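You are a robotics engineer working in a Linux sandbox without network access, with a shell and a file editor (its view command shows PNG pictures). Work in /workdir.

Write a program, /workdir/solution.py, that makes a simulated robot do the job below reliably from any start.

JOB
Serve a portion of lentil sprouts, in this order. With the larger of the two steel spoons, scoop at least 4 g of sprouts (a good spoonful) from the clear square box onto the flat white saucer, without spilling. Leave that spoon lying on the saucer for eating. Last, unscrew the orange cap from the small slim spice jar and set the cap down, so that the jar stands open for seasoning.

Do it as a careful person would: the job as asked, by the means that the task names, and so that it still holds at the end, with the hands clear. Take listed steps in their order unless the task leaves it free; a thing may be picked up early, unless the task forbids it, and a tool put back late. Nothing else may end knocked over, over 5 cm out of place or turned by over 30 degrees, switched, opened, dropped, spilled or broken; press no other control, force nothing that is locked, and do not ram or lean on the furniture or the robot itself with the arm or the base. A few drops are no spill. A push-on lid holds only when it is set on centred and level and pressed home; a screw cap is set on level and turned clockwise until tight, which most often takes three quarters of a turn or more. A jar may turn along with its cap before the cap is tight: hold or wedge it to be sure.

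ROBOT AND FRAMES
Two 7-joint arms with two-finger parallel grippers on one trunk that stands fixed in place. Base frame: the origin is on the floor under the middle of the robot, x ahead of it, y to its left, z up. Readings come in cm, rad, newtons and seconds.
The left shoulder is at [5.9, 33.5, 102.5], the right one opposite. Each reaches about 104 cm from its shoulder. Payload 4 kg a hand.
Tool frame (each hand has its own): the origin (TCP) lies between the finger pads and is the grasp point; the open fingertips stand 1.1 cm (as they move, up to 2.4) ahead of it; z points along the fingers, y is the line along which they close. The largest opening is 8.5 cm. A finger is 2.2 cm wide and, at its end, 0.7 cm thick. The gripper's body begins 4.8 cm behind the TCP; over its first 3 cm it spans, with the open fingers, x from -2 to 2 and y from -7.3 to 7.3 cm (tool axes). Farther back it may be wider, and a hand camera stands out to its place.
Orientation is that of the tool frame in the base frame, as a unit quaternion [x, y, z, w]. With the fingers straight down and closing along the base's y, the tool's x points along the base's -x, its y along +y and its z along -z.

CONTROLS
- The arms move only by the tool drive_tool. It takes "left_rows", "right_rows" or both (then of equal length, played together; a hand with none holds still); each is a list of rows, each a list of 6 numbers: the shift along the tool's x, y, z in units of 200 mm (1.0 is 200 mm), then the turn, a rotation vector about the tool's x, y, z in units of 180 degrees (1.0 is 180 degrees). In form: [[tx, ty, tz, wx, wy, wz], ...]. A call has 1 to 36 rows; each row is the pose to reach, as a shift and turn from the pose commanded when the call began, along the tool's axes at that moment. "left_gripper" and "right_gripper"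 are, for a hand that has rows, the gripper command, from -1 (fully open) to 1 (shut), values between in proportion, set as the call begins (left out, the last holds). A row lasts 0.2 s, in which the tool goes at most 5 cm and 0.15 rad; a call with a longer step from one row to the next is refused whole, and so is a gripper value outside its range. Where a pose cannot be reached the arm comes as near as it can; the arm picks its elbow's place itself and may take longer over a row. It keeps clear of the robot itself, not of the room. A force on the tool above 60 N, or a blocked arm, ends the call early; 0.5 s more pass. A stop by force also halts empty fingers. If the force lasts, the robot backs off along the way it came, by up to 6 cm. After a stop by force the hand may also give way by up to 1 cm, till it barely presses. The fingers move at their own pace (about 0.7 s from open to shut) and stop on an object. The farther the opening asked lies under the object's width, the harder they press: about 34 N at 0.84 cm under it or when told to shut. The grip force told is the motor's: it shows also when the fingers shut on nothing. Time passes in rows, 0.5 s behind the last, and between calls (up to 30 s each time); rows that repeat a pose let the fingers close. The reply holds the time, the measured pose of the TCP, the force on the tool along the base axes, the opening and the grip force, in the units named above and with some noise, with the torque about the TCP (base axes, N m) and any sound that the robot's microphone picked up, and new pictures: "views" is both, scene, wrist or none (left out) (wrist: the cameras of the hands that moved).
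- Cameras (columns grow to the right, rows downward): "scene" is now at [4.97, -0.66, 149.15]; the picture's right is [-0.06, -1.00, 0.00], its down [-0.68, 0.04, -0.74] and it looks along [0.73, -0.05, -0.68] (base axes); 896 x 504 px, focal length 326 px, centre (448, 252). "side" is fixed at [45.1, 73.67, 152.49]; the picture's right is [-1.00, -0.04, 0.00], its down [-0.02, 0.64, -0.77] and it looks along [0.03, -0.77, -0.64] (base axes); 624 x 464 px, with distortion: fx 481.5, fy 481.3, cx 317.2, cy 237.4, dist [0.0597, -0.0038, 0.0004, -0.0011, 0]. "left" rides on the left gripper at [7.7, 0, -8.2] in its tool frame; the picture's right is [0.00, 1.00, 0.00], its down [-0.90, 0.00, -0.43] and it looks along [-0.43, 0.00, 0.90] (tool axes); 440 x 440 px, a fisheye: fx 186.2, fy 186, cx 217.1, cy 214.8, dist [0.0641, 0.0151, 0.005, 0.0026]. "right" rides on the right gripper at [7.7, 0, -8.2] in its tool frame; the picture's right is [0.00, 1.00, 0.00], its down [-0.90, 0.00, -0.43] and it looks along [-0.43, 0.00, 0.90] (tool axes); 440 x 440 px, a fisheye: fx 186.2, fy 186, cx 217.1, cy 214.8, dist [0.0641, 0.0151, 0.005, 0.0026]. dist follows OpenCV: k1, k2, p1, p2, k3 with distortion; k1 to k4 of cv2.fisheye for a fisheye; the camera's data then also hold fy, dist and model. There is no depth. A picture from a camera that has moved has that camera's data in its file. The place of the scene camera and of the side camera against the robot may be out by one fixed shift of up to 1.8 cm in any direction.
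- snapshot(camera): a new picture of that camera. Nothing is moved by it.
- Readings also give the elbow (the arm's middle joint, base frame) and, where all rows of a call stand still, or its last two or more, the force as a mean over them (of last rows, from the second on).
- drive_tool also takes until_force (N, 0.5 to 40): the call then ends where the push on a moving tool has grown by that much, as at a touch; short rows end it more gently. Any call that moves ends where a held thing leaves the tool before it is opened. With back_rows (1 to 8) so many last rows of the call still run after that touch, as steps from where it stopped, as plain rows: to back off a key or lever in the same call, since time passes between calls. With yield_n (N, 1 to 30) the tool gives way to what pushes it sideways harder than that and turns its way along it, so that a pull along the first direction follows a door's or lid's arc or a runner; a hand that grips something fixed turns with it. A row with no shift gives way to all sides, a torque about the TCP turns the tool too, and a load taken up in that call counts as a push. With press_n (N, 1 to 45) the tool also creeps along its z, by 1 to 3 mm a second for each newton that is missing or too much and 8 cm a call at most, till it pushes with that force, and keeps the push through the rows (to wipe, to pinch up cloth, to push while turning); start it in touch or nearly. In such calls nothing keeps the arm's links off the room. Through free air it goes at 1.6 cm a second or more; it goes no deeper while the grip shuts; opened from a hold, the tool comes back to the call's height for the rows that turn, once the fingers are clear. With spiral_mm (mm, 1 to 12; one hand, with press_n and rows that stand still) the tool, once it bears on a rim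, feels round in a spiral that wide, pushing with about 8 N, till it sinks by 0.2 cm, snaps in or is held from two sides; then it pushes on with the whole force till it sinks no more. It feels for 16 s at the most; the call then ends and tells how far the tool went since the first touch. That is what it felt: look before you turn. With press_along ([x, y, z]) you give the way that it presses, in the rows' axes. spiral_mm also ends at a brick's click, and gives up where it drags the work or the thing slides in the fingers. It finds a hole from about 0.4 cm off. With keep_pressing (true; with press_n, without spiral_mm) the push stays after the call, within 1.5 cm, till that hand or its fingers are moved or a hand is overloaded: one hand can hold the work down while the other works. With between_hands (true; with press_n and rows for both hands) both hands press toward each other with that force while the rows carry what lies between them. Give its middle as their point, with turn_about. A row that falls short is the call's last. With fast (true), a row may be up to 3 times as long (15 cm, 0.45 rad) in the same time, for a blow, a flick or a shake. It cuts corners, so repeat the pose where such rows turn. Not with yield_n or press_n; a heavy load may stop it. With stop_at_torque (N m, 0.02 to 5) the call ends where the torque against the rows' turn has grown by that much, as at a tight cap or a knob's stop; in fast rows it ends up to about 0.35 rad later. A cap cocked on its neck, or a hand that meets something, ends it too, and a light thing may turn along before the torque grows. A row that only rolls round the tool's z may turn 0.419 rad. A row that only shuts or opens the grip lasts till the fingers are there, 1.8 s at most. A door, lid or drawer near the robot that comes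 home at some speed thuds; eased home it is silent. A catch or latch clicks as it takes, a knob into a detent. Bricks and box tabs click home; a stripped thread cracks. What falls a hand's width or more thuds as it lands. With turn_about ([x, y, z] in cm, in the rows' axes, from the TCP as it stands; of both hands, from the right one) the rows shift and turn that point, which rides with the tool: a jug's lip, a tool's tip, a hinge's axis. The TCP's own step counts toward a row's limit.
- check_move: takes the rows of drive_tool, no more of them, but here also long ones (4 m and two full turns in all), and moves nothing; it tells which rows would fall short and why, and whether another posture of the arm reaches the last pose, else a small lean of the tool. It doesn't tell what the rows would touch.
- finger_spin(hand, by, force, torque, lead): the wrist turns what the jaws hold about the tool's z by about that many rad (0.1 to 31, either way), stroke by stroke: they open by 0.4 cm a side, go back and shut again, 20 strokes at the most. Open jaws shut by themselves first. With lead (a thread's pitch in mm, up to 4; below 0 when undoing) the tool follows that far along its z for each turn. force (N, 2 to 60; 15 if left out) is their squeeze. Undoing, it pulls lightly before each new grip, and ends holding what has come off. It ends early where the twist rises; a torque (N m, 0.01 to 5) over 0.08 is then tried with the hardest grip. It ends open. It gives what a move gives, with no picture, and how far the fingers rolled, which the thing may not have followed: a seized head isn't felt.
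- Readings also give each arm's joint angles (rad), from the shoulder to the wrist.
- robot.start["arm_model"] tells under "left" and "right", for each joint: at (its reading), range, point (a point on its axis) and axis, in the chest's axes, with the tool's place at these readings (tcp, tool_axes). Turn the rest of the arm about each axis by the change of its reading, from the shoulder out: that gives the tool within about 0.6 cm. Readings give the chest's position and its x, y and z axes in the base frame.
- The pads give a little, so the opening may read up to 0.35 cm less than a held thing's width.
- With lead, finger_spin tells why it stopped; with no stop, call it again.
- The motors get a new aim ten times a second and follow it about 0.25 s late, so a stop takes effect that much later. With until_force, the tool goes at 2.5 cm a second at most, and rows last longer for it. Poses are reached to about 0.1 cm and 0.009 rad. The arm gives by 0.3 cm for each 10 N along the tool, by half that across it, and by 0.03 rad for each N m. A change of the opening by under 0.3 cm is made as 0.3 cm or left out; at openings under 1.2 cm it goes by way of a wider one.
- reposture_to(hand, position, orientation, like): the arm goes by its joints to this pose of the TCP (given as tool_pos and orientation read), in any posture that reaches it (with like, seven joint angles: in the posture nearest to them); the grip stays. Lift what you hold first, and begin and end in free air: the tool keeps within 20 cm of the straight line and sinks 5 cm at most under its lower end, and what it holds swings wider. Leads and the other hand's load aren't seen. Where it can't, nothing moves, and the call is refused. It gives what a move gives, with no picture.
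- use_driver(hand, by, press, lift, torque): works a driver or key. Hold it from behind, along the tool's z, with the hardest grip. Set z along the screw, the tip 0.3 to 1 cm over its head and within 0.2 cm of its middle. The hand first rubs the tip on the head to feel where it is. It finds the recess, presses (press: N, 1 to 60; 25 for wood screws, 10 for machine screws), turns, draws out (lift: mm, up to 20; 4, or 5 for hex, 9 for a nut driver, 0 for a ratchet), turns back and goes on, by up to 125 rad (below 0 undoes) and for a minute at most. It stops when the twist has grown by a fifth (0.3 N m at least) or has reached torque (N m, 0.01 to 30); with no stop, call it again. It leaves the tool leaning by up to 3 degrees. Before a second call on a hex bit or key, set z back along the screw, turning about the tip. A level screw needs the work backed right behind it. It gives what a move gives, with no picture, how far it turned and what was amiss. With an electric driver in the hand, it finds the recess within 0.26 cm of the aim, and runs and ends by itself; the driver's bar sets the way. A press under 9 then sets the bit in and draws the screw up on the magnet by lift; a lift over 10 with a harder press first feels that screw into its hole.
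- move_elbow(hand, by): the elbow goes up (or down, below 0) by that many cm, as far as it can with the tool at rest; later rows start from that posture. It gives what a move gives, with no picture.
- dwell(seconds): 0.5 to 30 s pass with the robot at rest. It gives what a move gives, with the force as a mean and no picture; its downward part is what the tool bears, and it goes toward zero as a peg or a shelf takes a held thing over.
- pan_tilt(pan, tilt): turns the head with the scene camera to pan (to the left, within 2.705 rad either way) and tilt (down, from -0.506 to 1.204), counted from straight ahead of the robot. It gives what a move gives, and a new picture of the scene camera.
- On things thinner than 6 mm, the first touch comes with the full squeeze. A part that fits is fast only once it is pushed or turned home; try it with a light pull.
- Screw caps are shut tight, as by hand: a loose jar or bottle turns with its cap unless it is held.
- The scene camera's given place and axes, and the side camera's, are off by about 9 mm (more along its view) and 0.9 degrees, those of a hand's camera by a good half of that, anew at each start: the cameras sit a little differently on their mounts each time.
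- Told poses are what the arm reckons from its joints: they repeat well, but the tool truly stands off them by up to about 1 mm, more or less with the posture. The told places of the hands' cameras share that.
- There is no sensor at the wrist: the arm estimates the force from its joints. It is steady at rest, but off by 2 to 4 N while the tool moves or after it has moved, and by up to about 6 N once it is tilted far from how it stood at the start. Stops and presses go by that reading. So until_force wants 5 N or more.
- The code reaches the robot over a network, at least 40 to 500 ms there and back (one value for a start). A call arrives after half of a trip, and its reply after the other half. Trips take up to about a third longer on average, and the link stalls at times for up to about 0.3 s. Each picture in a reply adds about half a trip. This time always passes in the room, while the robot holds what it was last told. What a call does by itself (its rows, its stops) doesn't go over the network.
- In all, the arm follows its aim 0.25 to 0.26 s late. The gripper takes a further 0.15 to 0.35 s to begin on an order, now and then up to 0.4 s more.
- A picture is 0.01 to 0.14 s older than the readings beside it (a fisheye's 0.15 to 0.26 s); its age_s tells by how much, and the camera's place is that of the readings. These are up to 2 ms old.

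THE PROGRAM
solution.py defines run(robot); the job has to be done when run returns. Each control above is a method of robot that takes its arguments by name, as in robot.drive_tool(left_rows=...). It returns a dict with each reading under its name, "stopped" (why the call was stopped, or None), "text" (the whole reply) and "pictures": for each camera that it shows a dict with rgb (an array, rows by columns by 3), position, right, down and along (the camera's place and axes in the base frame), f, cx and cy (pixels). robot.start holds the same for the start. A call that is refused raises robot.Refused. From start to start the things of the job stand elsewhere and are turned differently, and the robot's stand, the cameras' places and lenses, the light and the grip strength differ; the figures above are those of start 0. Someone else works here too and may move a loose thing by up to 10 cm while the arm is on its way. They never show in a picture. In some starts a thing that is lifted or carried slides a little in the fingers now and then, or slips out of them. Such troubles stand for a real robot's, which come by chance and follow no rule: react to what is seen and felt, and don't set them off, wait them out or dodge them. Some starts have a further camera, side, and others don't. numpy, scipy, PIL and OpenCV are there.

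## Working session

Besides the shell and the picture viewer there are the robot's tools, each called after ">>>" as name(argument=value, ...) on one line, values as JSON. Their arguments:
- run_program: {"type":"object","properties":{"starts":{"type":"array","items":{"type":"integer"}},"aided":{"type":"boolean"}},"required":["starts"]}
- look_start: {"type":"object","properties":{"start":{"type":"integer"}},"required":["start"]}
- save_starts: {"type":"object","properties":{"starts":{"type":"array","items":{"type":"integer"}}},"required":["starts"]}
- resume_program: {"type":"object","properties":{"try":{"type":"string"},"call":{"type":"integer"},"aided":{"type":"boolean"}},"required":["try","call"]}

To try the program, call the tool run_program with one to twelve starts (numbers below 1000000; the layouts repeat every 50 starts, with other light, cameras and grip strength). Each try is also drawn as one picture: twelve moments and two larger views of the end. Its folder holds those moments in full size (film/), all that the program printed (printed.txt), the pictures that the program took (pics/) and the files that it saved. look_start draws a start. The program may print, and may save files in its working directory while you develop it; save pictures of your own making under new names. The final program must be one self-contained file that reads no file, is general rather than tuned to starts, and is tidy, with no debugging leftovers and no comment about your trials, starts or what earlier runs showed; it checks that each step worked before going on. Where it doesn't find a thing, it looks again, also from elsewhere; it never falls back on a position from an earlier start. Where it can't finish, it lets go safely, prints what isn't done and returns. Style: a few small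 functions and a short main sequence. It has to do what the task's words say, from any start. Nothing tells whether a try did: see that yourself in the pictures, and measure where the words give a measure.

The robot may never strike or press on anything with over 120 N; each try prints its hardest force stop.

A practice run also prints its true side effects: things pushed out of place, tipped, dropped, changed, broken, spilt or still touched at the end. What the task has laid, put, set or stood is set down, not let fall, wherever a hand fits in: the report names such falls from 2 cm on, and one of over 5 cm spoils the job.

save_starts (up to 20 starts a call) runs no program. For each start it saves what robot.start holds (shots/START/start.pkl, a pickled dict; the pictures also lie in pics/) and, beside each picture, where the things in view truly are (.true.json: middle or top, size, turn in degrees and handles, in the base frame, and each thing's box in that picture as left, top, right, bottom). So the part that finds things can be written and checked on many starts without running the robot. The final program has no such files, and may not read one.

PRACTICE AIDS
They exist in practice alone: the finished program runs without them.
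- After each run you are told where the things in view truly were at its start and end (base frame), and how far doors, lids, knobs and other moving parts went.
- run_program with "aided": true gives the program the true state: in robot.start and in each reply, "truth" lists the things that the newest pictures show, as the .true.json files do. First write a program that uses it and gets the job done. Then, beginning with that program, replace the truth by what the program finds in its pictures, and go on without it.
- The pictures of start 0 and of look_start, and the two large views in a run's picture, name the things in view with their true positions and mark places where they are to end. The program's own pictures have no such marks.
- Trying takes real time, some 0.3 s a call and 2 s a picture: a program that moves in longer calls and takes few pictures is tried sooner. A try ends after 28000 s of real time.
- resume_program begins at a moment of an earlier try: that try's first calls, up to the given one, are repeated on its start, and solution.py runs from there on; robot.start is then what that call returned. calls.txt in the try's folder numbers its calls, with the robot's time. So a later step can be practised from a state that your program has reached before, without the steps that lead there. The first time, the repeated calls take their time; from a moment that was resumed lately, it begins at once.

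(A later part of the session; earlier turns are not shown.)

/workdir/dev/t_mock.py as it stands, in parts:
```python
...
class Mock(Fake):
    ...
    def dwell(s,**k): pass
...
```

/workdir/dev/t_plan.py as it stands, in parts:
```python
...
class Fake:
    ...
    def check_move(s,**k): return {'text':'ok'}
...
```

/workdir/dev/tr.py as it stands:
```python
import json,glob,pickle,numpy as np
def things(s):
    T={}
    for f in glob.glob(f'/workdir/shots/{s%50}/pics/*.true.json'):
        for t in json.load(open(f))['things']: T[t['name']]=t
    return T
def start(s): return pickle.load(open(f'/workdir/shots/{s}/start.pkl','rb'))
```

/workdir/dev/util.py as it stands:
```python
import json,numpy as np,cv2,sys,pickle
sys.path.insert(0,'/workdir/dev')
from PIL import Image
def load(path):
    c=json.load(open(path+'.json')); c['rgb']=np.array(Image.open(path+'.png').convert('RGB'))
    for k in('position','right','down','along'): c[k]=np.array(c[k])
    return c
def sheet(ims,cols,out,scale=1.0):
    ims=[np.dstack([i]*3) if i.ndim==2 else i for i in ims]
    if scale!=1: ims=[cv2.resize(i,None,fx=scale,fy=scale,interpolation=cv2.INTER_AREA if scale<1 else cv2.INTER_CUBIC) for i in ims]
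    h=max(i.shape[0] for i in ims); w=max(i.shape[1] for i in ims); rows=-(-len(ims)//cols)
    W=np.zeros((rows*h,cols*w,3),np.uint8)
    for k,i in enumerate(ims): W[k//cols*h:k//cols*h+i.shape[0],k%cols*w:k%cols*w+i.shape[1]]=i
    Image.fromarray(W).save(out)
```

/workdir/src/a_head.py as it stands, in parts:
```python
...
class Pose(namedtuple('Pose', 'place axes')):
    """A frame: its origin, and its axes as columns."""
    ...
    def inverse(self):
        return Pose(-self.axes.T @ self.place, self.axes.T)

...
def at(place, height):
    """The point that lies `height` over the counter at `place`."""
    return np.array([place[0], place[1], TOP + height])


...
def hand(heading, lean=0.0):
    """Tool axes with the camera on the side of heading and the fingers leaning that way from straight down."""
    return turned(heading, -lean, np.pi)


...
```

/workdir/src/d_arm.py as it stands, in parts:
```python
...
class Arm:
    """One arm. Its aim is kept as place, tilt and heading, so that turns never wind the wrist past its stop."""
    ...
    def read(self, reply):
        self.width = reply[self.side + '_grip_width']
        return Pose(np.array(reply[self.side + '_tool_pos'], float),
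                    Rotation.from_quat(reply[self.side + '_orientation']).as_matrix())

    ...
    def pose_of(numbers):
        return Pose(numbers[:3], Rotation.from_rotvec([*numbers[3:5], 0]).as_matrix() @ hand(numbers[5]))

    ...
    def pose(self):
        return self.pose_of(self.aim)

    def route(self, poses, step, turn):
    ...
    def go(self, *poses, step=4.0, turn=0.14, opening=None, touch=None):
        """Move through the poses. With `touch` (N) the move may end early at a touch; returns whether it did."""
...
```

```bash
cd /workdir && cat src/d_arm.py src/e_room.py
```

```text
# ---------------------------------------------------------------- arms

def hand_points(opening):
    """Points that fill the hand and wrist, in the tool frame."""
    blocks = [(-1.1, 1.1, opening / 2 + 1.2, -1, 2.3), (-1.8, 1.8, opening / 2 + 3.2, -4, -2.5),
              (-2, 2, 6 + 0.15 * opening, -9, -5.5), (-5.4, 9.8, 3, -14, -8.5),
              (-4, 7.7, 4.6, -19, -13), (-4.2, 4.2, 4.2, -36, -19)]
    return np.array([point for back, front, side, rear, tip in blocks for point in itertools.product(
        *[np.linspace(a, b, int((b - a) / 2.5) + 2) for a, b in ((back, front), (-side, side), (rear, tip))])])


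class Arm:
    """One arm. Its aim is kept as place, tilt and heading, so that turns never wind the wrist past its stop."""

    def __init__(self, robot, side):
        self.robot, self.side = robot, side
        self.sign = 1 if side == 'left' else -1
        self.shoulder = np.array([5.9, 33.5 * self.sign, 102.5])
        self.mount = np.zeros(6)
        self.least_width = 0.0              # below this opening, what the hand holds is gone
        self.rest = None                    # a pose at which what it holds can be let go
        measured = self.read(robot.start)
        wrist_roll = robot.start[side + '_joint angles'][6]
        self.aim = self.numbers(measured, self.outward(measured.place) - self.sign * wrist_roll)

    def read(self, reply):
        self.width = reply[self.side + '_grip_width']
        return Pose(np.array(reply[self.side + '_tool_pos'], float),
                    Rotation.from_quat(reply[self.side + '_orientation']).as_matrix())

    def outward(self, place):
        return np.arctan2(place[1] - self.shoulder[1], place[0] - self.shoulder[0])

    @staticmethod
    def numbers(pose, near_heading):
        fingers = pose.axes[:, 2]
        tilt = np.cross(fingers, UP) / np.sinc(np.arccos(np.clip(-fingers[2], -1, 1)) / np.pi)
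        heading = Pose(pose.place, Rotation.from_rotvec(-tilt).as_matrix() @ pose.axes).heading
        return np.r_[pose.place, tilt[:2], near_heading + wrap(heading - near_heading)]

    @staticmethod
    def pose_of(numbers):
        return Pose(numbers[:3], Rotation.from_rotvec([*numbers[3:5], 0]).as_matrix() @ hand(numbers[5]))

    @property
    def pose(self):
        return self.pose_of(self.aim)

    def route(self, poses, step, turn):
        aims = [self.aim]
        for pose in poses:
            change = self.numbers(pose, self.outward(pose.place)) - aims[-1]
            swing = np.linalg.norm(change[3:5]) + abs(change[5])
            count = int(max(np.linalg.norm(change[:3]) / step, swing / turn)) + 1
            aims += list(aims[-1] + np.arange(1, count + 1)[:, None] / count * change)
        return aims[1:]

    def rows(self, aims):
        back = self.pose.inverse()
        steps = [back @ self.pose_of(aim) for aim in aims]
        return {self.side + '_rows': [np.r_[step.place / 20, Rotation.from_matrix(step.axes).as_rotvec() / np.pi].tolist()
                                      for step in steps]}

    def at_ease(self, pose):
        """Whether, with the elbow up, a pose lies within the arm's reach and the wrist's stops."""
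        fingers = pose.axes[:, 2]
        wrist = pose.place - 31 * fingers - self.shoulder
        span = np.linalg.norm(wrist)
        if not 30 < span < 72.3:
            return False
        side = np.cross(UP, wrist) / np.hypot(*wrist[:2])
        along = (42 ** 2 - 31.4 ** 2 + span ** 2) / (2 * span)
        elbow = (along * wrist + np.sqrt(42 ** 2 - along ** 2) * np.cross(wrist, side)) / span
        forearm = (wrist - elbow) / 31.4
        hinge = np.cross(fingers, forearm)
        roll = np.arctan2(hinge @ pose.axes[:, 0], hinge @ pose.axes[:, 1])
        return np.arccos(forearm @ fingers) < 2.0 and abs(roll) < 2.9

    def reaches(self, poses):
        """Whether the robot finds that the arm can pass through the poses from where it is."""
        try:
            return 'fall short' not in self.robot.check_move(**self.rows(self.route(poses, 40, 1.2)))['text']
        except self.robot.Refused:
            return False

    def go(self, *poses, step=4.0, turn=0.14, opening=None, touch=None):
        """Move through the poses. With `touch` (N) the move may end early at a touch; returns whether it did."""
        aims = self.route(poses, step, turn)
        aims.append(aims[-1])
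        extra = {} if touch is None else {'until_force': touch}
        if opening is not None:
            extra[self.side + '_gripper'] = 1 - 2 * opening / 8.5
        for first in range(0, len(aims), 36):
            part = aims[first:first + 36]
            reply = self.robot.drive_tool(**self.rows(part), **extra)
            measured = self.read(reply)
            short = reply['stopped'] or np.linalg.norm(measured.place - part[-1][:3]) > 1.0 or 'out of reach' in reply['text']
            self.aim = self.numbers(measured, self.aim[5] / 2 + part[-1][5] / 2) if short else part[-1]
            if self.width < self.least_width:
                raise Trouble(f'the {self.side} hand has lost what it held')
            if short and touch is None:
                raise Trouble(f'the {self.side} hand was stopped: {reply["stopped"] or "out of reach"}')
            if short:
                return True
        return False

    def shift(self, by, **how):
        return self.go(self.pose.moved(by), **how)

    def grip(self, least, most):
        """Shut the fingers, and make sure that something of the right width is between them."""
        self.go(self.pose, self.pose, opening=0.0)
        if not least < self.width < most:
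            raise Trouble(f'the {self.side} hand has shut to {self.width} cm')
        self.least_width, self.rest = self.width - 0.5, self.pose

    def release(self, opening):
        self.least_width, self.rest = 0.0, None
        self.go(self.pose, self.pose, opening=opening)

    def rise(self, height):
        self.shift(max(TOP + height - self.aim[2], 0) * UP)

    def park(self):
        self.rise(16)
        self.go(Pose(at((30, 50 * self.sign), 24), hand(-0.9 * self.sign)))

    def view(self):
        return View(self.robot.snapshot(camera=self.side)['pictures'][self.side], self.mount)


# ---------------------------------------------------------------- what stands where

BULK = {BOX: (9.6, 6.7), SAUCER: (7.5, 2.0), JAR: (2.3, 10.4)}      # radius and height


class Kitchen:
    """The robot and what it knows of the things on the counter."""

    def __init__(self, robot):
        self.robot = robot
        self.left, self.right = Arm(robot, 'left'), Arm(robot, 'right')
        self.where = {}
        self.served = 0.0

    def survey(self):
        """Calibrate the hand cameras, map the bare counter and find the four things."""
        self.left.park()
        self.right.park()
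        scene = self.scene()
        views = self.sweep(self.left)
        self.left.park()
        views += self.sweep(self.right)
        self.ground, self.bare = bare_counter(views)
        for shape in (BOX, SAUCER, JAR, SPOON):
            rough = find([scene], shape, WORK_MIDDLE, WORK_REACH)
            self.where[shape] = rough and (find(views, shape, rough.place, (9, 9)) or rough)
        for shape in [shape for shape, pose in self.where.items() if pose is None]:
            self.search(shape)

    def scene(self):
        return View(self.robot.snapshot(camera='scene')['pictures']['scene'])

    def sweep(self, arm):
        """Views of the arm's half of the counter from three sides; they calibrate its camera."""
        pictures = []
        for x, y, heading, lean in ((50, 42, -1.4, 0.3), (39, 24, 0.0, 0.4), (52, 10, 1.0, 0.0)):
            arm.go(Pose(at((x, y * arm.sign), 21), hand(heading * arm.sign, lean)), opening=8.5)
            self.robot.dwell(seconds=0.5)
            pictures.append(arm.view().picture)
        mount, matches = calibrate(pictures, (56, 25 * arm.sign))
        if matches > 25:
            arm.mount = mount
        return [View(picture, arm.mount) for picture in pictures]

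    def other_views(self):
        """Views from ever other places."""
        yield [self.scene()]
        idle = [arm for arm in (self.right, self.left) if arm.rest is None]
        for arm in idle:
            arm.park()
        for pan in (0.0, -0.45, 0.45):
            yield [View(self.robot.pan_tilt(pan=pan, tilt=0.8)['pictures']['scene'])]
        self.robot.pan_tilt(pan=0.0, tilt=0.8)
        for arm in idle if len(idle) == 2 else ():
            views = self.sweep(arm)
            arm.park()
            yield views

    def search(self, shape):
        for views in self.other_views():
            pose = find(views, shape, WORK_MIDDLE, WORK_REACH)
            if pose:
                self.where[shape] = pose
                return
        raise Trouble(f'the {shape.name} is not to be seen')

    def look(self, arm, shape):
        """Find a thing again with a hand's camera; returns how far off it is from where it was expected."""
        before, view = self.where[shape], arm.view()
        pose, rated = fit(view, shape, before)
        if rated < shape.need + 0.2:
            pose = find([view], shape, before.place, (14, 14))
        if pose is None:
            return np.inf
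        self.where[shape] = pose
        ends = np.array([[0, 0, 0], [-15 * (shape is SPOON), 0, 0]])
        return np.linalg.norm(pose.carry(ends) - before.carry(ends), axis=1).max()

    def room(self, points, but=None):
        """The least distance from points to the things that stand on the counter."""
        least = np.inf
        for shape, (radius, height) in BULK.items():
            if shape is not but:
                x, y, z = (points - self.where[shape].place).T
                least = min(least, np.maximum(np.hypot(x, y) - radius, z - height).min())
        return least

    def free_ground(self, vacated=None):
        """A function that tells how much bare counter lies around places."""
        bare = self.bare.copy()
        for point in () if vacated is None else vacated:
            bare |= np.linalg.norm((self.ground - point)[..., :2], axis=2) < 3
        corner, step = self.ground[0, 0], self.ground[1, 0, 0] - self.ground[0, 0, 0]
        distance = distance_transform_edt(bare) * step
        return lambda places: map_coordinates(distance, ((places - corner) / step).T[:2], order=0)

    def approach(self, arm, shape, plan, opening=None):
        """Close in on a thing, looking at it at every stage, and plan anew when it stands elsewhere.

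        plan() gives the stages, as tool poses in the thing's frame, and what else it has chosen,
        which is returned.
        """
        for _ in range(6):
            stages, chosen = plan()
            for k, stage in enumerate(stages):
                arm.go(self.where[shape] @ stage, step=2.0 if k or arm.rest else 4.0, opening=opening)
                off = self.look(arm, shape)
                if off > (1.5 if k + 1 < len(stages) else 0.7):
                    break
            else:
                return chosen
            arm.rise(stages[0].place[2])
            if np.isinf(off) and np.isinf(self.look(arm, shape)):
                arm.rise(stages[0].place[2] + 6)
                if np.isinf(self.look(arm, shape)):
                    self.search(shape)
        raise Trouble(f'the hand does not get to the {shape.name}')
```

```bash
cd /workdir && cat src/f_spoon.py src/g_jar.py src/h_main.py; cat dev/wrap.py dev/build.sh
```

```text
# ---------------------------------------------------------------- the spoon

SPOON_LINE = np.outer(np.linspace(-16, 3, 20), [1, 0, 0]) + UP
SPOON_OPENING = 2.8


def spoon_grasp(back, lean, roll=0.0, heading=0.0):
    """A tool pose in the spoon's frame, with the fingertips astride the handle and just off the counter."""
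    axes = turned(0, 0, roll) @ hand(heading, lean)
    corner = 1.1 * abs(axes[2, 0]) + (SPOON_OPENING / 2 + 0.7) * abs(axes[2, 1])
    return Pose(np.array([-back, 0, 0.85]) - axes[:, 2] * (2.3 - (corner - 0.77) / axes[2, 2]), axes)


WORKING_GRASPS = [spoon_grasp(back, lean) for lean in (0.5, 0.6, 0.42) for back in (9.0, 10.0)]
MOVING_GRASPS = [spoon_grasp(back, lean, roll, heading) for roll in (0, -0.2, 0.2, -0.4, 0.4)
                 for heading in (0, -0.15, 0.15, -0.3, 0.3) for lean in (0.0, 0.25, -0.25, 0.7) for back in (8.5, 10.5)]


def grasp_stages(grasp):
    return [grasp.moved(height * UP) for height in (9, 2.5, 0)]


def can_grasp(kitchen, spoon, grasp):
    tool = spoon @ grasp
    points = tool.carry(hand_points(SPOON_OPENING))
    return (kitchen.right.at_ease(tool) and kitchen.right.at_ease(tool.moved(9 * UP))
            and points[:, 2].min() > TOP - 0.3 and kitchen.room(points) > 0)


def handier_places(kitchen):
    """Free places at which the spoon could be taken up for work, the nearest and most open first."""
    arm, spoon = kitchen.right, kitchen.where[SPOON]
    ground, found = kitchen.free_ground(vacated=spoon.carry(SPOON_LINE)), []
    for bowl in grid((58, -24), (12, 20), 4.0, 0.0).reshape(-1, 3):
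        for swing in deg([0, 25, -25, 50, -50, 70, -70]):
            place = Pose(bowl, turned(arm.outward(bowl) + swing))
            line = place.carry(SPOON_LINE)
            space = min(ground(line).min(), kitchen.room(line) - 5)
            if space > 0.5 and can_grasp(kitchen, place, WORKING_GRASPS[0]):
                way = apart(line[10], spoon.carry(SPOON_LINE)[10])
                found.append((0.15 * way + abs(swing) - min(space, 4), len(found), place))
    return [place for _, _, place in sorted(found)]


def plan_spoon_grasp(kitchen):
    """A grasp to work with; failing that, another grasp and a place to move the spoon to first."""
    arm, spoon = kitchen.right, kitchen.where[SPOON]
    for grasp in WORKING_GRASPS:
        if can_grasp(kitchen, spoon, grasp) and arm.reaches([spoon @ stage for stage in grasp_stages(grasp)]):
            return grasp_stages(grasp), None
    places = handier_places(kitchen)
    for grasp in (grasp for grasp in MOVING_GRASPS if can_grasp(kitchen, spoon, grasp)):
        over = grasp_stages(grasp)[0]
        for place in itertools.islice((place for place in places if can_grasp(kitchen, place, grasp)), 2):
            if arm.reaches([spoon @ over, spoon @ grasp, spoon @ over, place @ over, place @ grasp]):
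                return grasp_stages(grasp), place
    raise Trouble('the hand finds no way to take the spoon')


def take_spoon(kitchen):
    """Pick the spoon up for work; returns the tool's pose in the spoon's frame."""
    arm = kitchen.right
    for _ in range(3):
        place = kitchen.approach(arm, SPOON, lambda: plan_spoon_grasp(kitchen), SPOON_OPENING)
        expected = kitchen.where[SPOON].inverse() @ arm.pose
        arm.grip(0.65, 1.5)
        arm.shift(9 * UP, step=2.0)
        grasp = spoon_in_hand(arm, expected)
        if place is None:
            return grasp
        down = place @ expected
        arm.go(down.moved(9 * UP), step=3.0)
        arm.rest = down
        arm.go(down.moved(0.1 * UP), step=1.5)
        arm.release(SPOON_OPENING)
        arm.shift(9 * UP, step=2.0)
        kitchen.where[SPOON] = place
    raise Trouble('the spoon cannot be brought to lie handily')


def spoon_in_hand(arm, expected):
    """The tool's pose in the frame of the spoon that it holds, as far as the hand's camera shows it."""
    spoon, rated = fit(arm.view(), SPOON, arm.pose @ expected.inverse(), [0.8, 0.4, 0, 0, 0, 0.05])
    return spoon.inverse() @ arm.pose if rated > SPOON.need else expected


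def bowl_path(grasp, heading, steps):
    """Tool poses that put the bowl at (ahead, left, height) from a middle, with a pitch and roll in degrees."""
    return [Pose(turned(heading) @ step[:3], turned(heading, *deg(step[3:]))) @ grasp for step in np.array(steps, float)]


def plan_bowl_path(kitchen, shape, grasp, options):
    """The first of some (swing, steps) that the arm can go through at a thing, as tool poses in its frame."""
    arm, thing = kitchen.right, kitchen.where[shape]
    points = hand_points(arm.width)
    for strict in (True, False):
        for swing, steps in options:
            path = bowl_path(grasp, arm.outward(thing.place) + deg(swing), steps)
            tools = [thing @ pose for pose in path]
            clear = all(kitchen.room(tool.carry(np.vstack([points, grasp.inverse().carry(SPOON_LINE)])), shape) > 0.7
                        for tool in tools)
            if clear and strict == all(map(arm.at_ease, tools)) and arm.reaches(tools):
                return path
    raise Trouble(f'the spoon cannot be worked at the {shape.name}')


def scoop(kitchen, grasp):
    """Slide the bowl into the sprouts and bring it up full."""
    def steps(pitch):
        return [(0, 0, 10, 10, 0), (-3.5, 0, 8.5, pitch, 0), (-3.5, 0, 4.8, pitch, 0), (0, 0, 2.3, min(pitch, 38), 0),
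                (3, 0, 2, 26, 0), (3, 0, 4, 14, 0), (2, 0, 9.5, -8, 0)]

    def plan():
        path = plan_bowl_path(kitchen, BOX, grasp, [(swing, steps(pitch)) for pitch in (42, 36, 30)
                                                    for swing in (0, -20, 20, -40, 40, -60)])
        return path[:3], path[3:]
    stroke = kitchen.approach(kitchen.right, BOX, plan)
    kitchen.right.go(*[kitchen.where[BOX] @ pose for pose in stroke], step=0.6, turn=0.05)


POUR = [(0, 0, 9.5, -8, 0), (0, 0, 4.5, -4, 0), (0, 0.5, 3.4, 0, 0), (-0.7, 0.7, 3.2, 22, 42), (-1, 0.9, 3.4, 30, 55),
        (-1, 1.3, 3.8, 35, 68), (-1, 1.8, 5, 35, 68), (1.5, 4.5, 6, 5, 0)]
LAY = [(2.3, 1.2, 6, 8, 0), (2.3, 1.2, 3, 8, 0), (2.3, 1.2, 0.7, 8, 0)]
SAUCER_SWINGS = (-30, -20, -40, -10, -50, 0, -65, 15)


def pour(kitchen, grasp):
    """Tip the bowl out just over the saucer."""
    def plan():
        path = plan_bowl_path(kitchen, SAUCER, grasp, [(swing, POUR) for swing in SAUCER_SWINGS])
        return path[:2], path[2:]
    arm = kitchen.right
    tipping = kitchen.approach(arm, SAUCER, plan)
    tipping = [kitchen.where[SAUCER] @ pose for pose in tipping]
    arm.go(*tipping[:2], step=1.0, turn=0.07)
    arm.go(*tipping[2:-1], step=0.5, turn=0.04)
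    arm.go(tipping[-1], step=1.5, turn=0.1)


def grams_on_saucer(kitchen):
    """The sprouts on the saucer, reckoned from the area that they cover."""
    view, middle = kitchen.right.view(), kitchen.where[SAUCER].place
    points = grid(middle, (7, 7), 0.1, 0.9)
    covered = (view.sample(view.warm, points) > 0.27) & (np.linalg.norm((points - middle)[..., :2], axis=2) < 7)
    return covered.sum() * 0.1 ** 2 * GRAMS_PER_CM2


def lay_spoon(kitchen, grasp):
    def plan():
        path = plan_bowl_path(kitchen, SAUCER, grasp, [(swing, LAY) for swing in SAUCER_SWINGS])
        return path[:2], path[2]
    arm = kitchen.right
    down = kitchen.approach(arm, SAUCER, plan)
    arm.go(kitchen.where[SAUCER] @ down, step=0.3, touch=6)
    kitchen.where[SPOON] = arm.pose @ grasp.inverse()
    arm.release(2.4)
    arm.shift(4 * UP, step=1.0)
    arm.shift(6 * UP)


GRAMS_PER_CM2 = 0.3


def serve(kitchen):
    grasp = take_spoon(kitchen)
    for _ in range(4):
        if kitchen.served >= 5.5:
            break
        scoop(kitchen, grasp)
        pour(kitchen, grasp)
        kitchen.served = grams_on_saucer(kitchen)
        kitchen.right.rise(14)
    lay_spoon(kitchen, grasp)


# ---------------------------------------------------------------- the jar

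JAR_OPENING = 6.0
JAR_HELD_OUT = Pose(at((52, 6), 9), turned(deg(75)))    # both arms reach it here; x is the holding hand's way


def jar_stages(heading):
    """Tool poses in the jar's frame that lead to a hold on its body from the side."""
    return [Pose(height * UP - back * unit(heading), hand(heading, deg(72)))
            for back, height in ((8, 13), (4.5, 7), (0.8, 4.3))]


def plan_jar_grasp(kitchen):
    """The stages that take the jar with the most room to spare."""
    arm, jar, points, found = kitchen.right, kitchen.where[JAR], hand_points(JAR_OPENING), []
    spoon = kitchen.where[SPOON].carry(SPOON_LINE)
    for swing in deg(range(-80, 100, 4)):
        stages = jar_stages(arm.outward(jar.place) + swing)
        tools = [jar @ stage for stage in stages + [stages[-1].moved(9 * UP)]]
        swept = np.vstack([tool.carry(points) for tool in tools[1:3]])
        room = min(kitchen.room(swept, JAR), np.linalg.norm(swept[:, None] - spoon, axis=2).min() - 2)
        if room > -1.5:
            cost = 0.8 * abs(swing - 0.6) - min(room, 2.0) + 1.5 * (not all(map(arm.at_ease, tools)))
            found.append((cost, swing, stages, tools))
    for _, _, stages, tools in sorted(found):
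        if arm.reaches(tools):
            return stages, stages
    raise Trouble('the hand finds no way to take the jar')


def jar_in_hand(arm, grasp):
    jar, rated = fit(arm.view(), JAR, arm.pose @ grasp.inverse(), [0.8, 0.8, 0.8, 0, 0, 0])
    if rated < JAR.need:
        raise Trouble('the cap is not seen in front of the hand that holds the jar')
    return jar


def unscrew(holder, turner, grasp):
    """Hold the jar out between the shoulders and turn the cap, stroke by stroke, until it lifts off."""
    holder.go(JAR_HELD_OUT @ Pose(np.zeros(3), turned(-grasp.heading)) @ grasp, step=3.0)
    first, last = (hand(JAR_HELD_OUT.heading + swing) for swing in deg([-40, 40]))
    turner.go(Pose(JAR_HELD_OUT.place + [-6, 14, 17], first), opening=6.0)
    turner.go(Pose(jar_in_hand(holder, grasp).place + 16 * UP, first))
    place = jar_in_hand(holder, grasp).place + 10.8 * UP
    for stroke in range(12):
        turner.go(Pose(place, first), step=1.5, turn=0.4 if stroke else 0.14)
        turner.grip(3.5, 4.15)
        place = place + 0.07 * UP
        turner.go(Pose(place, last), turn=0.25 if stroke else 0.1)
        if stroke >= 3:
            if not turner.shift(1.5 * UP, step=0.25, touch=10):
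                turner.shift(4 * UP, step=2.0)
                return
            turner.go(Pose(place, last))
        turner.release(5.3)
    raise Trouble('the cap does not come off')


def put_down(arm, pose, opening):
    """Lower what the hand holds until it stands, and let go."""
    arm.go(pose.moved(1.8 * UP), step=2.0)
    for _ in range(3):
        arm.go(pose.moved(-0.8 * UP), step=0.3, touch=6)
        if arm.aim[2] < pose.place[2] + 1.0:
            break
    arm.release(opening)


def cap_place(kitchen):
    """The tool's pose for setting the cap down on an open spot of the counter, towards its front."""
    arm, ground, points, found = kitchen.left, kitchen.free_ground(), hand_points(5.5), []
    spoon = kitchen.where[SPOON].carry(SPOON_LINE)
    for spot in grid((50, 30), (16, 28), 2.0, 2.3).reshape(-1, 3):
        tool = Pose(spot, hand(np.pi / 2))
        space = min(ground(spot[None])[0], kitchen.room(spot[None] - 2.3 * UP), apart(spot, spoon.T).min() - 2)
        if space > 2.5 and arm.at_ease(tool) and kitchen.room(tool.carry(points)) > 1.5:
            found.append((0.1 * spot[0] + 0.05 * apart(spot, arm.aim) - min(space, 6), len(found), tool))
    for _, _, tool in sorted(found)[:20]:
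        if arm.reaches([tool.moved(20 * UP), tool]):
            return tool
    raise Trouble('there is no free spot for the cap')


def open_jar(kitchen):
    holder, turner = kitchen.right, kitchen.left
    holder.rise(16)
    stages = kitchen.approach(holder, JAR, lambda: plan_jar_grasp(kitchen), JAR_OPENING)
    home = holder.pose
    grasp = kitchen.where[JAR].inverse() @ home
    holder.grip(3.8, 4.7)
    holder.shift(9 * UP, step=2.0)
    unscrew(holder, turner, grasp)
    turner.rest = spot = cap_place(kitchen)
    turner.go(spot.moved(20 * UP))
    put_down(turner, spot, 5.5)
    turner.park()
    holder.go(home.moved(9 * UP), step=3.0)
    put_down(holder, home, JAR_OPENING)
    holder.go(*[kitchen.where[JAR] @ stage for stage in stages[1::-1]], step=2.0)
    holder.rise(20)


# ---------------------------------------------------------------- the job

def run(robot):
    kitchen = Kitchen(robot)
    try:
        kitchen.survey()
        serve(kitchen)
        open_jar(kitchen)
    except Trouble as trouble:
        print('Not done:', trouble)


# ---- dev logging
import traceback, pickle
_run, _fit, _calibrate = run, fit, calibrate
LOG = open('log.txt', 'w'); TRUTH = {}; NOW = [0, 0]
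def log(*a): print(f'{NOW[0]:3d} {NOW[1]:5.1f}', *a, file=LOG, flush=True)
np.set_printoptions(precision=2, suppress=True, linewidth=170)
class Proxy:
    def __init__(s, robot): s.r = robot; s.start = robot.start; s.Refused = robot.Refused; s.note(robot.start)
    def note(s, r):
        for t in r.get('truth', []):
            old = TRUTH.get(t['name'])
            if old and t['name'] not in ('spoon', 'lid', 'spice jar', 'lemon') and np.linalg.norm(np.subtract(old['centre'], t['centre'])) > 0.25: log('MOVED', t['name'], old['centre'], t['centre'], t['yaw'])
            TRUTH[t['name']] = t
    def __getattr__(s, name):
        f = getattr(s.r, name)
        def call(**k):
            r = f(**k)
            if name != 'check_move': NOW[0] += 1
            NOW[1] = r.get('time', NOW[1]); s.note(r)
            if name == 'drive_tool':
                side = 'left' if 'left_rows' in k else 'right'
                log('  go', side[0], len(k[side + '_rows']), np.array(r[side + '_tool_pos']), 'w', r[side + '_grip_width'], 'F', np.array(r[side + '_wrist_force']).round(0), 'Tz', r[side + '_torque'][2], 'q', np.array(r[side + '_joint angles'])[4:], 'el', round(r[side + '_elbow'][2]), r['stopped'] or '', 'REACH' * ('reach' in r['text']))
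                if r['stopped'] and 'until_force' not in k: log('TEXT', r['text'][:300].replace('\n', ' | '))
            if name == 'check_move' and 'fall short' in r['text']: log('  check', r['text'][:110].replace('\n', ' '))
            return r
        return call
def error(shape, pose):
    t = TRUTH.get({'spice jar': 'lid'}.get(shape.name, shape.name))
    if not t or not pose: return str(pose and pose.place)
    c = pose.carry(np.array({'spoon': [-6.5, 0, .9], 'spice jar': [0, 0, 9.4], 'saucer': [0, 0, .9], 'sprout box': [0, 0, 3.3]}[shape.name]))
    return f"true {t['centre']} y{t['yaw']} t{t['tilt']} err {c - t['centre']}" + (f" {np.degrees(wrap(pose.heading - deg(t['yaw']))):.0f}deg" if shape is SPOON else '')
RATED = []
def fit(view, shape, guess, freedom=None):
    pose, rated = _fit(view, shape, guess, freedom); RATED.append(rated)
    if freedom: log('INHAND', shape.name, error(shape, pose), f'r{rated:.2f}', 'shift', pose.place - guess.place)
    return pose, rated
def calibrate(p, m):
    mount, n = _calibrate(p, m); log('CAL', mount[:3], np.degrees(mount[3:]), n); return mount, n
def traced(owner, name, after):
    f = owner[name] if isinstance(owner, dict) else getattr(owner, name)
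    def g(*a, **k):
        RATED.clear(); out = f(*a, **k); after(out, *a); return out
    if isinstance(owner, dict): owner[name] = g
    else: setattr(owner, name, g)
G = globals()
traced(Kitchen, 'look', lambda out, k, arm, shape: log('LOOK', shape.name, f'off {out:.1f}', error(shape, k.where[shape]), f'r{max(RATED):.2f} n{len(RATED)}'))
traced(Kitchen, 'search', lambda out, k, shape: log('SEARCH', shape.name, error(shape, k.where[shape])))
def surveyed(out, k):
    for shape, pose in k.where.items(): log('SURVEY', shape.name, error(shape, pose))
    pickle.dump(dict(where={s.name: tuple(p) for s, p in k.where.items()}, bare=k.bare, left=k.left.mount, right=k.right.mount), open('survey.pkl', 'wb'))
traced(Kitchen, 'survey', surveyed)
traced(G, 'grams_on_saucer', lambda out, k: log('GRAMS', round(out, 2), 'area', round(out / GRAMS_PER_CM2, 1)))
traced(G, 'plan_spoon_grasp', lambda out, k: log('PLAN spoon', out[0][-1].place, out[0][-1].axes[:, 2], out[1] and (out[1].place, round(np.degrees(out[1].heading)))))
traced(G, 'plan_bowl_path', lambda out, k, shape, *a: log('PLAN', shape.name, round(np.degrees(out[0].heading)), 'lean', round(np.degrees(np.arcsin(out[1].axes[2, 0])))))
traced(G, 'plan_jar_grasp', lambda out, k: log('PLAN jar', round(np.degrees(out[0][0].heading)), 'room', round(k.room((k.where[JAR] @ out[0][-1]).carry(hand_points(JAR_OPENING)), JAR), 1)))
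traced(G, 'cap_place', lambda out, *a: log('PLAN cap', out.place))
_init = Trouble.__init__
def _tr(self, *a): log('TROUBLE', *a); _init(self, *a)
Trouble.__init__ = _tr
def run(robot):
    try: _run(Proxy(robot))
    except Exception: log(traceback.format_exc()); print(traceback.format_exc()[-300:])
    log('END', {n: (t['centre'], t['yaw'], t['tilt']) for n, t in TRUTH.items() if n in ('spoon', 'saucer', 'lid', 'spice jar', 'sprout box')})
#!/bin/bash
cd /workdir; cat src/[a-z]_*.py > solution.py; [ "$1" = dev ] && cat dev/wrap.py >> solution.py; python3 -c "import ast;ast.parse(open('solution.py').read())"; wc -l solution.py
```

```bash
cd /workdir && ls runs | tail -12; for d in runs/012*3 runs/012*36; do echo $d; grep -e GRAMS -e 'PLAN saucer' $d/log.txt | cut -c1-100; done; d=$(ls -d runs/012*_*3 | head -1); sed -n 1,3p $d/calls.txt | cut -c1-150
```

```text
011_start200
011_start250
011_start300
011_start350
011_start400
011_start450
012_start10
012_start13
012_start23
012_start28
012_start3
012_start36
runs/012_start13
runs/012_start23
runs/012_start3
 54 100.4 PLAN saucer 15 lean 33
 62 119.0 GRAMS 3.77 area 12.6
 70 133.7 PLAN saucer 15 lean 33
 78 152.4 GRAMS 5.3 area 17.7
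 86 167.2 PLAN saucer 15 lean 33
 94 185.9 GRAMS 6.28 area 20.9
 95 187.3 PLAN saucer 15 lean 21
runs/012_start36
 41  84.6 PLAN saucer 25 lean 33
 49 104.2 GRAMS 3.7 area 12.3
 57 120.3 PLAN saucer 25 lean 33
 65 139.9 GRAMS 5.39 area 18.0
 73 156.2 PLAN saucer 25 lean 33
 81 175.9 GRAMS 6.11 area 20.4
 82 177.6 PLAN saucer 25 lean 21
1 1.0 s drive_tool
2 5.0 s drive_tool
3 6.0 s drive_tool
```

```bash
cd /workdir && cat dev/env.py dev/t_plan.py dev/t_mock.py | cut -c1-220
```

```text
import sys,glob,json,pickle,time,os
sys.path.insert(0,'/workdir/dev')
from util import load,sheet
from tr import things,start
import numpy as np, warnings
warnings.filterwarnings('ignore')
np.set_printoptions(precision=2,suppress=True,linewidth=170)
for f in sorted(glob.glob('/workdir/src/[a-z]_*.py')): exec(compile(open(f).read(),f,'exec'))
RUNS=sorted(glob.glob('/workdir/runs/010_*')+glob.glob('/workdir/runs/011_*'))
def pics(run,side): return [load(f[:-4]) for f in sorted(glob.glob(f'{run}/pics/*_{side}.png'))]
from env import *
class Fake:
    Refused=ValueError
    def __init__(s,n): s.start=start(n)
    def check_move(s,**k): return {'text':'ok'}
def kitchen(n):
    k=Kitchen(Fake(n)); T=things(n)
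    for name,sh in {'spoon':SPOON,'sprout box':BOX,'saucer':SAUCER,'spice jar':JAR}.items():
        k.where[sh]=Pose(at(T[name]['centre'],0),turned(deg(T[name]['yaw']) if sh is SPOON else 0))
    k.where[SPOON]=k.where[SPOON]@Pose(np.array([6.5,0,0]),np.eye(3))
    k.ground=grid(WORK_MIDDLE,WORK_REACH,0.2,0.); k.bare=k.ground[...,0]>k.where[BOX].place[0]-11
    return k
if __name__=='__main__':
  for n in range(40):
    k=kitchen(n); t=time.time(); o=f'{n:2d}'
    try:
        st,pl=plan_spoon_grasp(k); o+=f' spoon y{np.degrees(k.where[SPOON].heading):4.0f} z{st[-1].axes[:,2]} h{np.degrees(st[-1].heading):.0f}'+(f' -> {pl.place[:2]} {np.degrees(pl.heading):.0f}' if pl else '')
        g=WORKING_GRASPS[0]; k.right.width=1.
        p=plan_bowl_path(k,BOX,g,[(sw,[(0,0,10,10,0),(-3.5,0,8.5,pi,0),(0,0,2.3,min(pi,38),0),(2,0,9.5,-8,0)]) for pi in (42,36,30) for sw in (0,-20,20,-40,40,-60)])
        o+=f' | scoop {np.degrees(p[0].heading-k.right.outward(k.where[BOX].place)):.0f} p{28.6-np.degrees(np.arcsin(p[1].axes[2,0])):.0f}'
        p=plan_bowl_path(k,SAUCER,g,[(sw,POUR) for sw in SAUCER_SWINGS]); o+=f' pour {np.degrees(p[0].heading-k.right.outward(k.where[SAUCER].place)):.0f}'
        p=plan_bowl_path(k,SAUCER,g,[(sw,LAY) for sw in SAUCER_SWINGS]); o+=f' lay {np.degrees(p[0].heading-k.right.outward(k.where[SAUCER].place)):.0f}'
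        k.where[SPOON]=k.where[SAUCER]@p[-1]@g.inverse()
        st,arm=plan_jar_grasp(k,(k.right,k.left)); o+=f' | jar {arm.side} {np.degrees(st[0].heading):.0f} z{st[-1].place[2]} room {k.room((k.where[JAR]@st[-1]).carry(hand_points(JAR_OPENING)),JAR):.1f}'
    except Trouble as e: o+=' TROUBLE '+str(e)
    print(o,f'{time.time()-t:.1f}s')
from t_plan import *
import env
class Mock(Fake):
    def __init__(s,n):
        s.start=start(n); s.st={k:v for k,v in s.start.items()}; s.t=0; s.calls=0
        s.P={a:Pose(np.array(s.st[a+'_tool_pos']),Rotation.from_quat(s.st[a+'_orientation']).as_matrix()) for a in('left','right')}; s.n=0
    def dwell(s,**k): pass
    def snapshot(s,camera): return s.start
    def drive_tool(s,**k):
        a='left' if 'left_rows' in k else 'right'; rows=np.array(k[a+'_rows']); assert len(rows)<=36
        ps=[s.P[a]]+[s.P[a]@Pose(r[:3]*20,Rotation.from_rotvec(r[3:]*np.pi).as_matrix()) for r in rows]
        for p,q in zip(ps,ps[1:]):
            d=p.inverse()@q; w=Rotation.from_matrix(d.axes).as_rotvec()
            assert np.linalg.norm(d.place)<=5 and (np.linalg.norm(w)<=0.15 or (np.linalg.norm(w[:2])<1e-3 and abs(w[2])<=0.419)),(d.place,w)
        s.P[a]=ps[-1]; s.t+=0.2*len(rows)+0.6; s.calls+=1
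        s.st[a+'_tool_pos']=ps[-1].place; s.st[a+'_orientation']=Rotation.from_matrix(ps[-1].axes).as_quat()
        g=k.get(a+'_gripper')
        if g is not None: s.st[a+'_grip_width']=(1-g)*4.25 if g<1 else (1.0 if ps[-1].place[2]<93.5 else 4.0)
        s.st['stopped']=None; s.st['text']=''; return s.st
for n in map(int,sys.argv[1:]):
    k0=kitchen(n); r=Mock(n); k=Kitchen(r)
    env.find=lambda views,shape,m,re: k0.where[shape]
    env.fit=lambda v,sh,g,f=None:(g,0.9)
    env.grams_on_saucer=lambda k:k.served+3
    env.calibrate=lambda p,m:(np.zeros(6),0)
    env.bare_counter=lambda v:(k0.ground,k0.bare)
    k.survey(); t1=r.t; serve(k); t2=r.t; open_jar(k); print(n,round(t1),round(t2),round(r.t),r.calls,k.left.aim,k.right.aim)
```

```bash
cd /workdir && cat > solution.py <<'E'
def run(robot):
    robot.dwell(seconds=0.5)
E
sed -n 38,44p runs/012_start36/calls.txt; grep -E '^ ?(39|40|41|42) ' runs/012_start36/log.txt | cut -c1-90
```

```text
38 74.5 s snapshot
39 76.4 s drive_tool
40 76.6 s snapshot
41 78.1 s drive_tool
42 78.3 s snapshot
43 84.6 s drive_tool
44 84.8 s check_move
 39  78.1   go r 3 [ 39.01  -4.43 103.23] w 0.95 F [-1. -1.  0.] Tz -0.13 q [ 0.14  1.61 -
 40  78.1 LOOK sprout box off 0.3 true [46.0, 1.8, 93.3] y-90.0 t0 err [-0.14 -0.09  0.  ]
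 41  84.6   go r 27 [ 39.79  -3.4  100.82] w 0.95 F [-1.  0. -3.] Tz -0.25 q [ 0.1   0.29 
 41  84.6 PLAN saucer 25 lean 33
 42  88.4   go r 14 [ 37.9   20.88 100.76] w 0.95 F [-2.  1. -2.] Tz -0.39 q [ 0.73  0.79 
```

>>> resume_program(try="012_start36", call=43, aided=true)

```text
start 36: the simulator could not run this start; take another
```

```bash
cd /workdir && ls runs | tail -3; grep -n -E 'drive_tool' runs/012_start3/calls.txt | awk -F: '{print $2}' | awk '$2>90 && $2<106'; grep -E '^ ?(5[2-6]) ' runs/012_start3/log.txt | cut -c1-90; ls runs/012_start36 runs/013* 2>/dev/null | head -30
```

```text
012_start3
012_start36
013_start36
51 91.0 s drive_tool
53 93.0 s drive_tool
55 94.3 s drive_tool
57 100.4 s drive_tool
59 103.8 s drive_tool
61 105.4 s drive_tool
 52  94.3   go r 3 [ 42.71 -13.45 103.34] w 1.01 F [ 1. -1.  1.] Tz -0.07 q [-0.12  1.58  
 53  94.3 LOOK sprout box off 0.0 true [51.0, -8.9, 93.3] y-90.0 t0 err [-0.28 -0.37  0.  
 54 100.4   go r 26 [ 43.44 -13.04 100.73] w 1.01 F [ 1. -0. -1.] Tz 0.22 q [ 0.12  0.28 -
 54 100.4 PLAN saucer 15 lean 33
 55 103.8   go r 13 [ 37.12   9.66 100.69] w 1.01 F [-0. -0. -1.] Tz 0.33 q [ 0.75  0.75 -
 56 103.8 LOOK saucer off 0.3 true [47.0, 12.5, 90.9] y110.0 t0 err [-0.18 -0.21  0.  ] r0
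runs/012_start36:
calls.txt
film
film.png
log.txt
pics
printed.txt
solution.py
survey.pkl

runs/013_start36:
printed.txt
solution.py
```

>>> resume_program(try="012_start3", call=57)

```text
start 3: the program ran to its end; ended at 102 s after 1 calls; force stops 0; side effects: spilled 7 ml or g; spoon is still touched; something was spilt; picture: runs/014_start3/film.png
truly, at the start (base frame, cm): spoon middle [45.8, -41.4, 90.9], turned 162.0 degrees; sprout box middle [51.0, -8.9, 93.3], turned -90.0 degrees; saucer middle [47.0, 12.5, 90.9], turned 110.0 degrees; spice jar middle [79.3, -0.9, 95.0], turned 62.0 degrees; lid middle [79.3, -0.9, 99.4], turned 62.0 degrees; tumbler middle [70.0, 33.1, 94.6], turned -90.0 degrees; kitchen scale tare button middle [63.9, -43.7, 91.9], slid to -0.0 (shut 0.0, open 0.2); bottle cap middle [83.4, 24.3, 108.6], turned -70.0 degrees; oil bottle middle [83.4, 24.3, 99.6], turned -70.0 degrees; kitchen scale middle [72.5, -38.2, 90.9], turned -90.0 degrees
truly, at the end (base frame, cm): spoon middle [46.8, -11.2, 99.5], turned 29.0 degrees; sprout box middle [51.0, -8.9, 93.3], turned -90.0 degrees; saucer middle [47.0, 12.5, 90.9], turned 110.0 degrees; spice jar middle [79.3, -0.9, 95.0], turned 62.0 degrees; lid middle [79.3, -0.9, 99.4], turned 62.0 degrees; kitchen scale tare button middle [63.9, -43.7, 91.9], slid to -0.0 (shut 0.0, open 0.2); kitchen scale middle [72.5, -38.2, 90.9], turned -90.0 degrees
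truly, parts that move: kitchen scale tare button slides from 0 (shut) to 2 (open) mm: -0 at the start, -0 to -0 on the way, -0 at the end; mill head turns from 0 (shut) to 360 (open) degrees: 0 at the start, 0 to 0 on the way, 0 at the end; top counter drawer slides from 0 (shut) to 475 (open) mm: 0 at the start, 0 to 0 on the way, 0 at the end; kettle switch turns from 0 (shut) to 14 (open) degrees: 0 at the start, 0 to 0 on the way, 0 at the end; right bowl cupboard door turns from 0 (shut) to 108 (open) degrees: 0 at the start, 0 to 0 on the way, 0 at the end
```

```bash
cd /workdir && python3 - <<'E'
import re
p='src/d_arm.py'; s=open(p).read()
old=s[s.index('    def rows(self, aims):'):s.index('    def at_ease')]
new='''    def rows(self, aims):
        back, rows = self.pose.inverse(), [np.zeros(6)]
        for aim in aims:
            step = back @ self.pose_of(aim)
            turn = Rotation.from_matrix(step.axes).as_rotvec() / np.pi
            if np.linalg.norm(turn - rows[-1][3:]) > 1:          # past a half turn: go on the same way round
                turn *= 1 - 2 / np.linalg.norm(turn)
            rows.append(np.r_[step.place / 20, turn])
        return {self.side + '_rows': [row.tolist() for row in rows[1:]]}

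'''
open(p,'w').write(s.replace(old,new))
E
cat src/[a-e]_*.py > solution.py; cat >> solution.py <<'E'
def run(robot):
    arm = Arm(robot, 'right')
    arm.go(Pose(at((52, -10), 21), hand(-1.0)))
    goal = [Pose(at((50, -35), 12), hand(2.7)), Pose(at((50, -35), 3), hand(2.7))]
    rows = arm.rows(arm.route(goal, 40, 1.2))
    print(np.round(rows['right_rows'], 2)[:, 5])
    print(robot.check_move(**rows)['text'][:150])
    for r in rows['right_rows']:
        r[3:] = (Rotation.from_rotvec(np.array(r[3:]) * np.pi).as_rotvec() / np.pi).tolist()
    print(robot.check_move(**rows)['text'][:150])
    arm.go(goal[0]); print(arm.aim, robot.dwell(seconds=0.5)['right_joint angles'])
E
```

```text
(no output)
```

>>> run_program(starts=[0])

```text
start 0: the program ran to its end; ended at 14 s after 5 calls; force stops 0; side effects: none; picture: runs/015_start0/film.png
truly, at the start (base frame, cm): spoon middle [51.6, -15.6, 90.9], turned -35.0 degrees; sprout box middle [56.0, 3.1, 93.3], turned -90.0 degrees; saucer middle [51.6, 31.1, 90.9], turned 74.0 degrees; spice jar middle [74.3, -0.3, 95.0], turned -140.0 degrees; lid middle [74.3, -0.3, 99.4], turned -140.0 degrees
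truly, at the end (base frame, cm): spoon middle [51.6, -15.6, 90.9], turned -35.0 degrees; sprout box middle [56.0, 3.1, 93.3], turned -90.0 degrees; saucer middle [51.6, 31.1, 90.9], turned 74.0 degrees; spice jar middle [74.3, -0.3, 95.0], turned -140.0 degrees; kitchen scale tare button middle [68.9, -38.7, 91.9], slid to -0.0 (shut 0.0, open 0.2); kitchen scale middle [77.5, -33.2, 90.9], turned -90.0 degrees; cereal bowl middle [76.0, -53.0, 93.4], turned -90.0 degrees; sponge middle [70.0, -69.5, 91.6]; lid middle [74.3, -0.3, 99.4], turned -140.0 degrees
truly, parts that move: kitchen scale tare button slides from 0 (shut) to 2 (open) mm: -0 at the start, -0 to -0 on the way, -0 at the end
[-0.29 -0.59 -0.88 -1.18 -1.18]
every row is in reach
every row is in reach
[ 5.00000000e+01 -3.50000000e+01  1.02000000e+02  1.10716905e-16
 -5.23389402e-17  2.70000000e+00] [-0.03, 0.337, 0.03, 1.531, -0.012, 1.274, 2.759]
```

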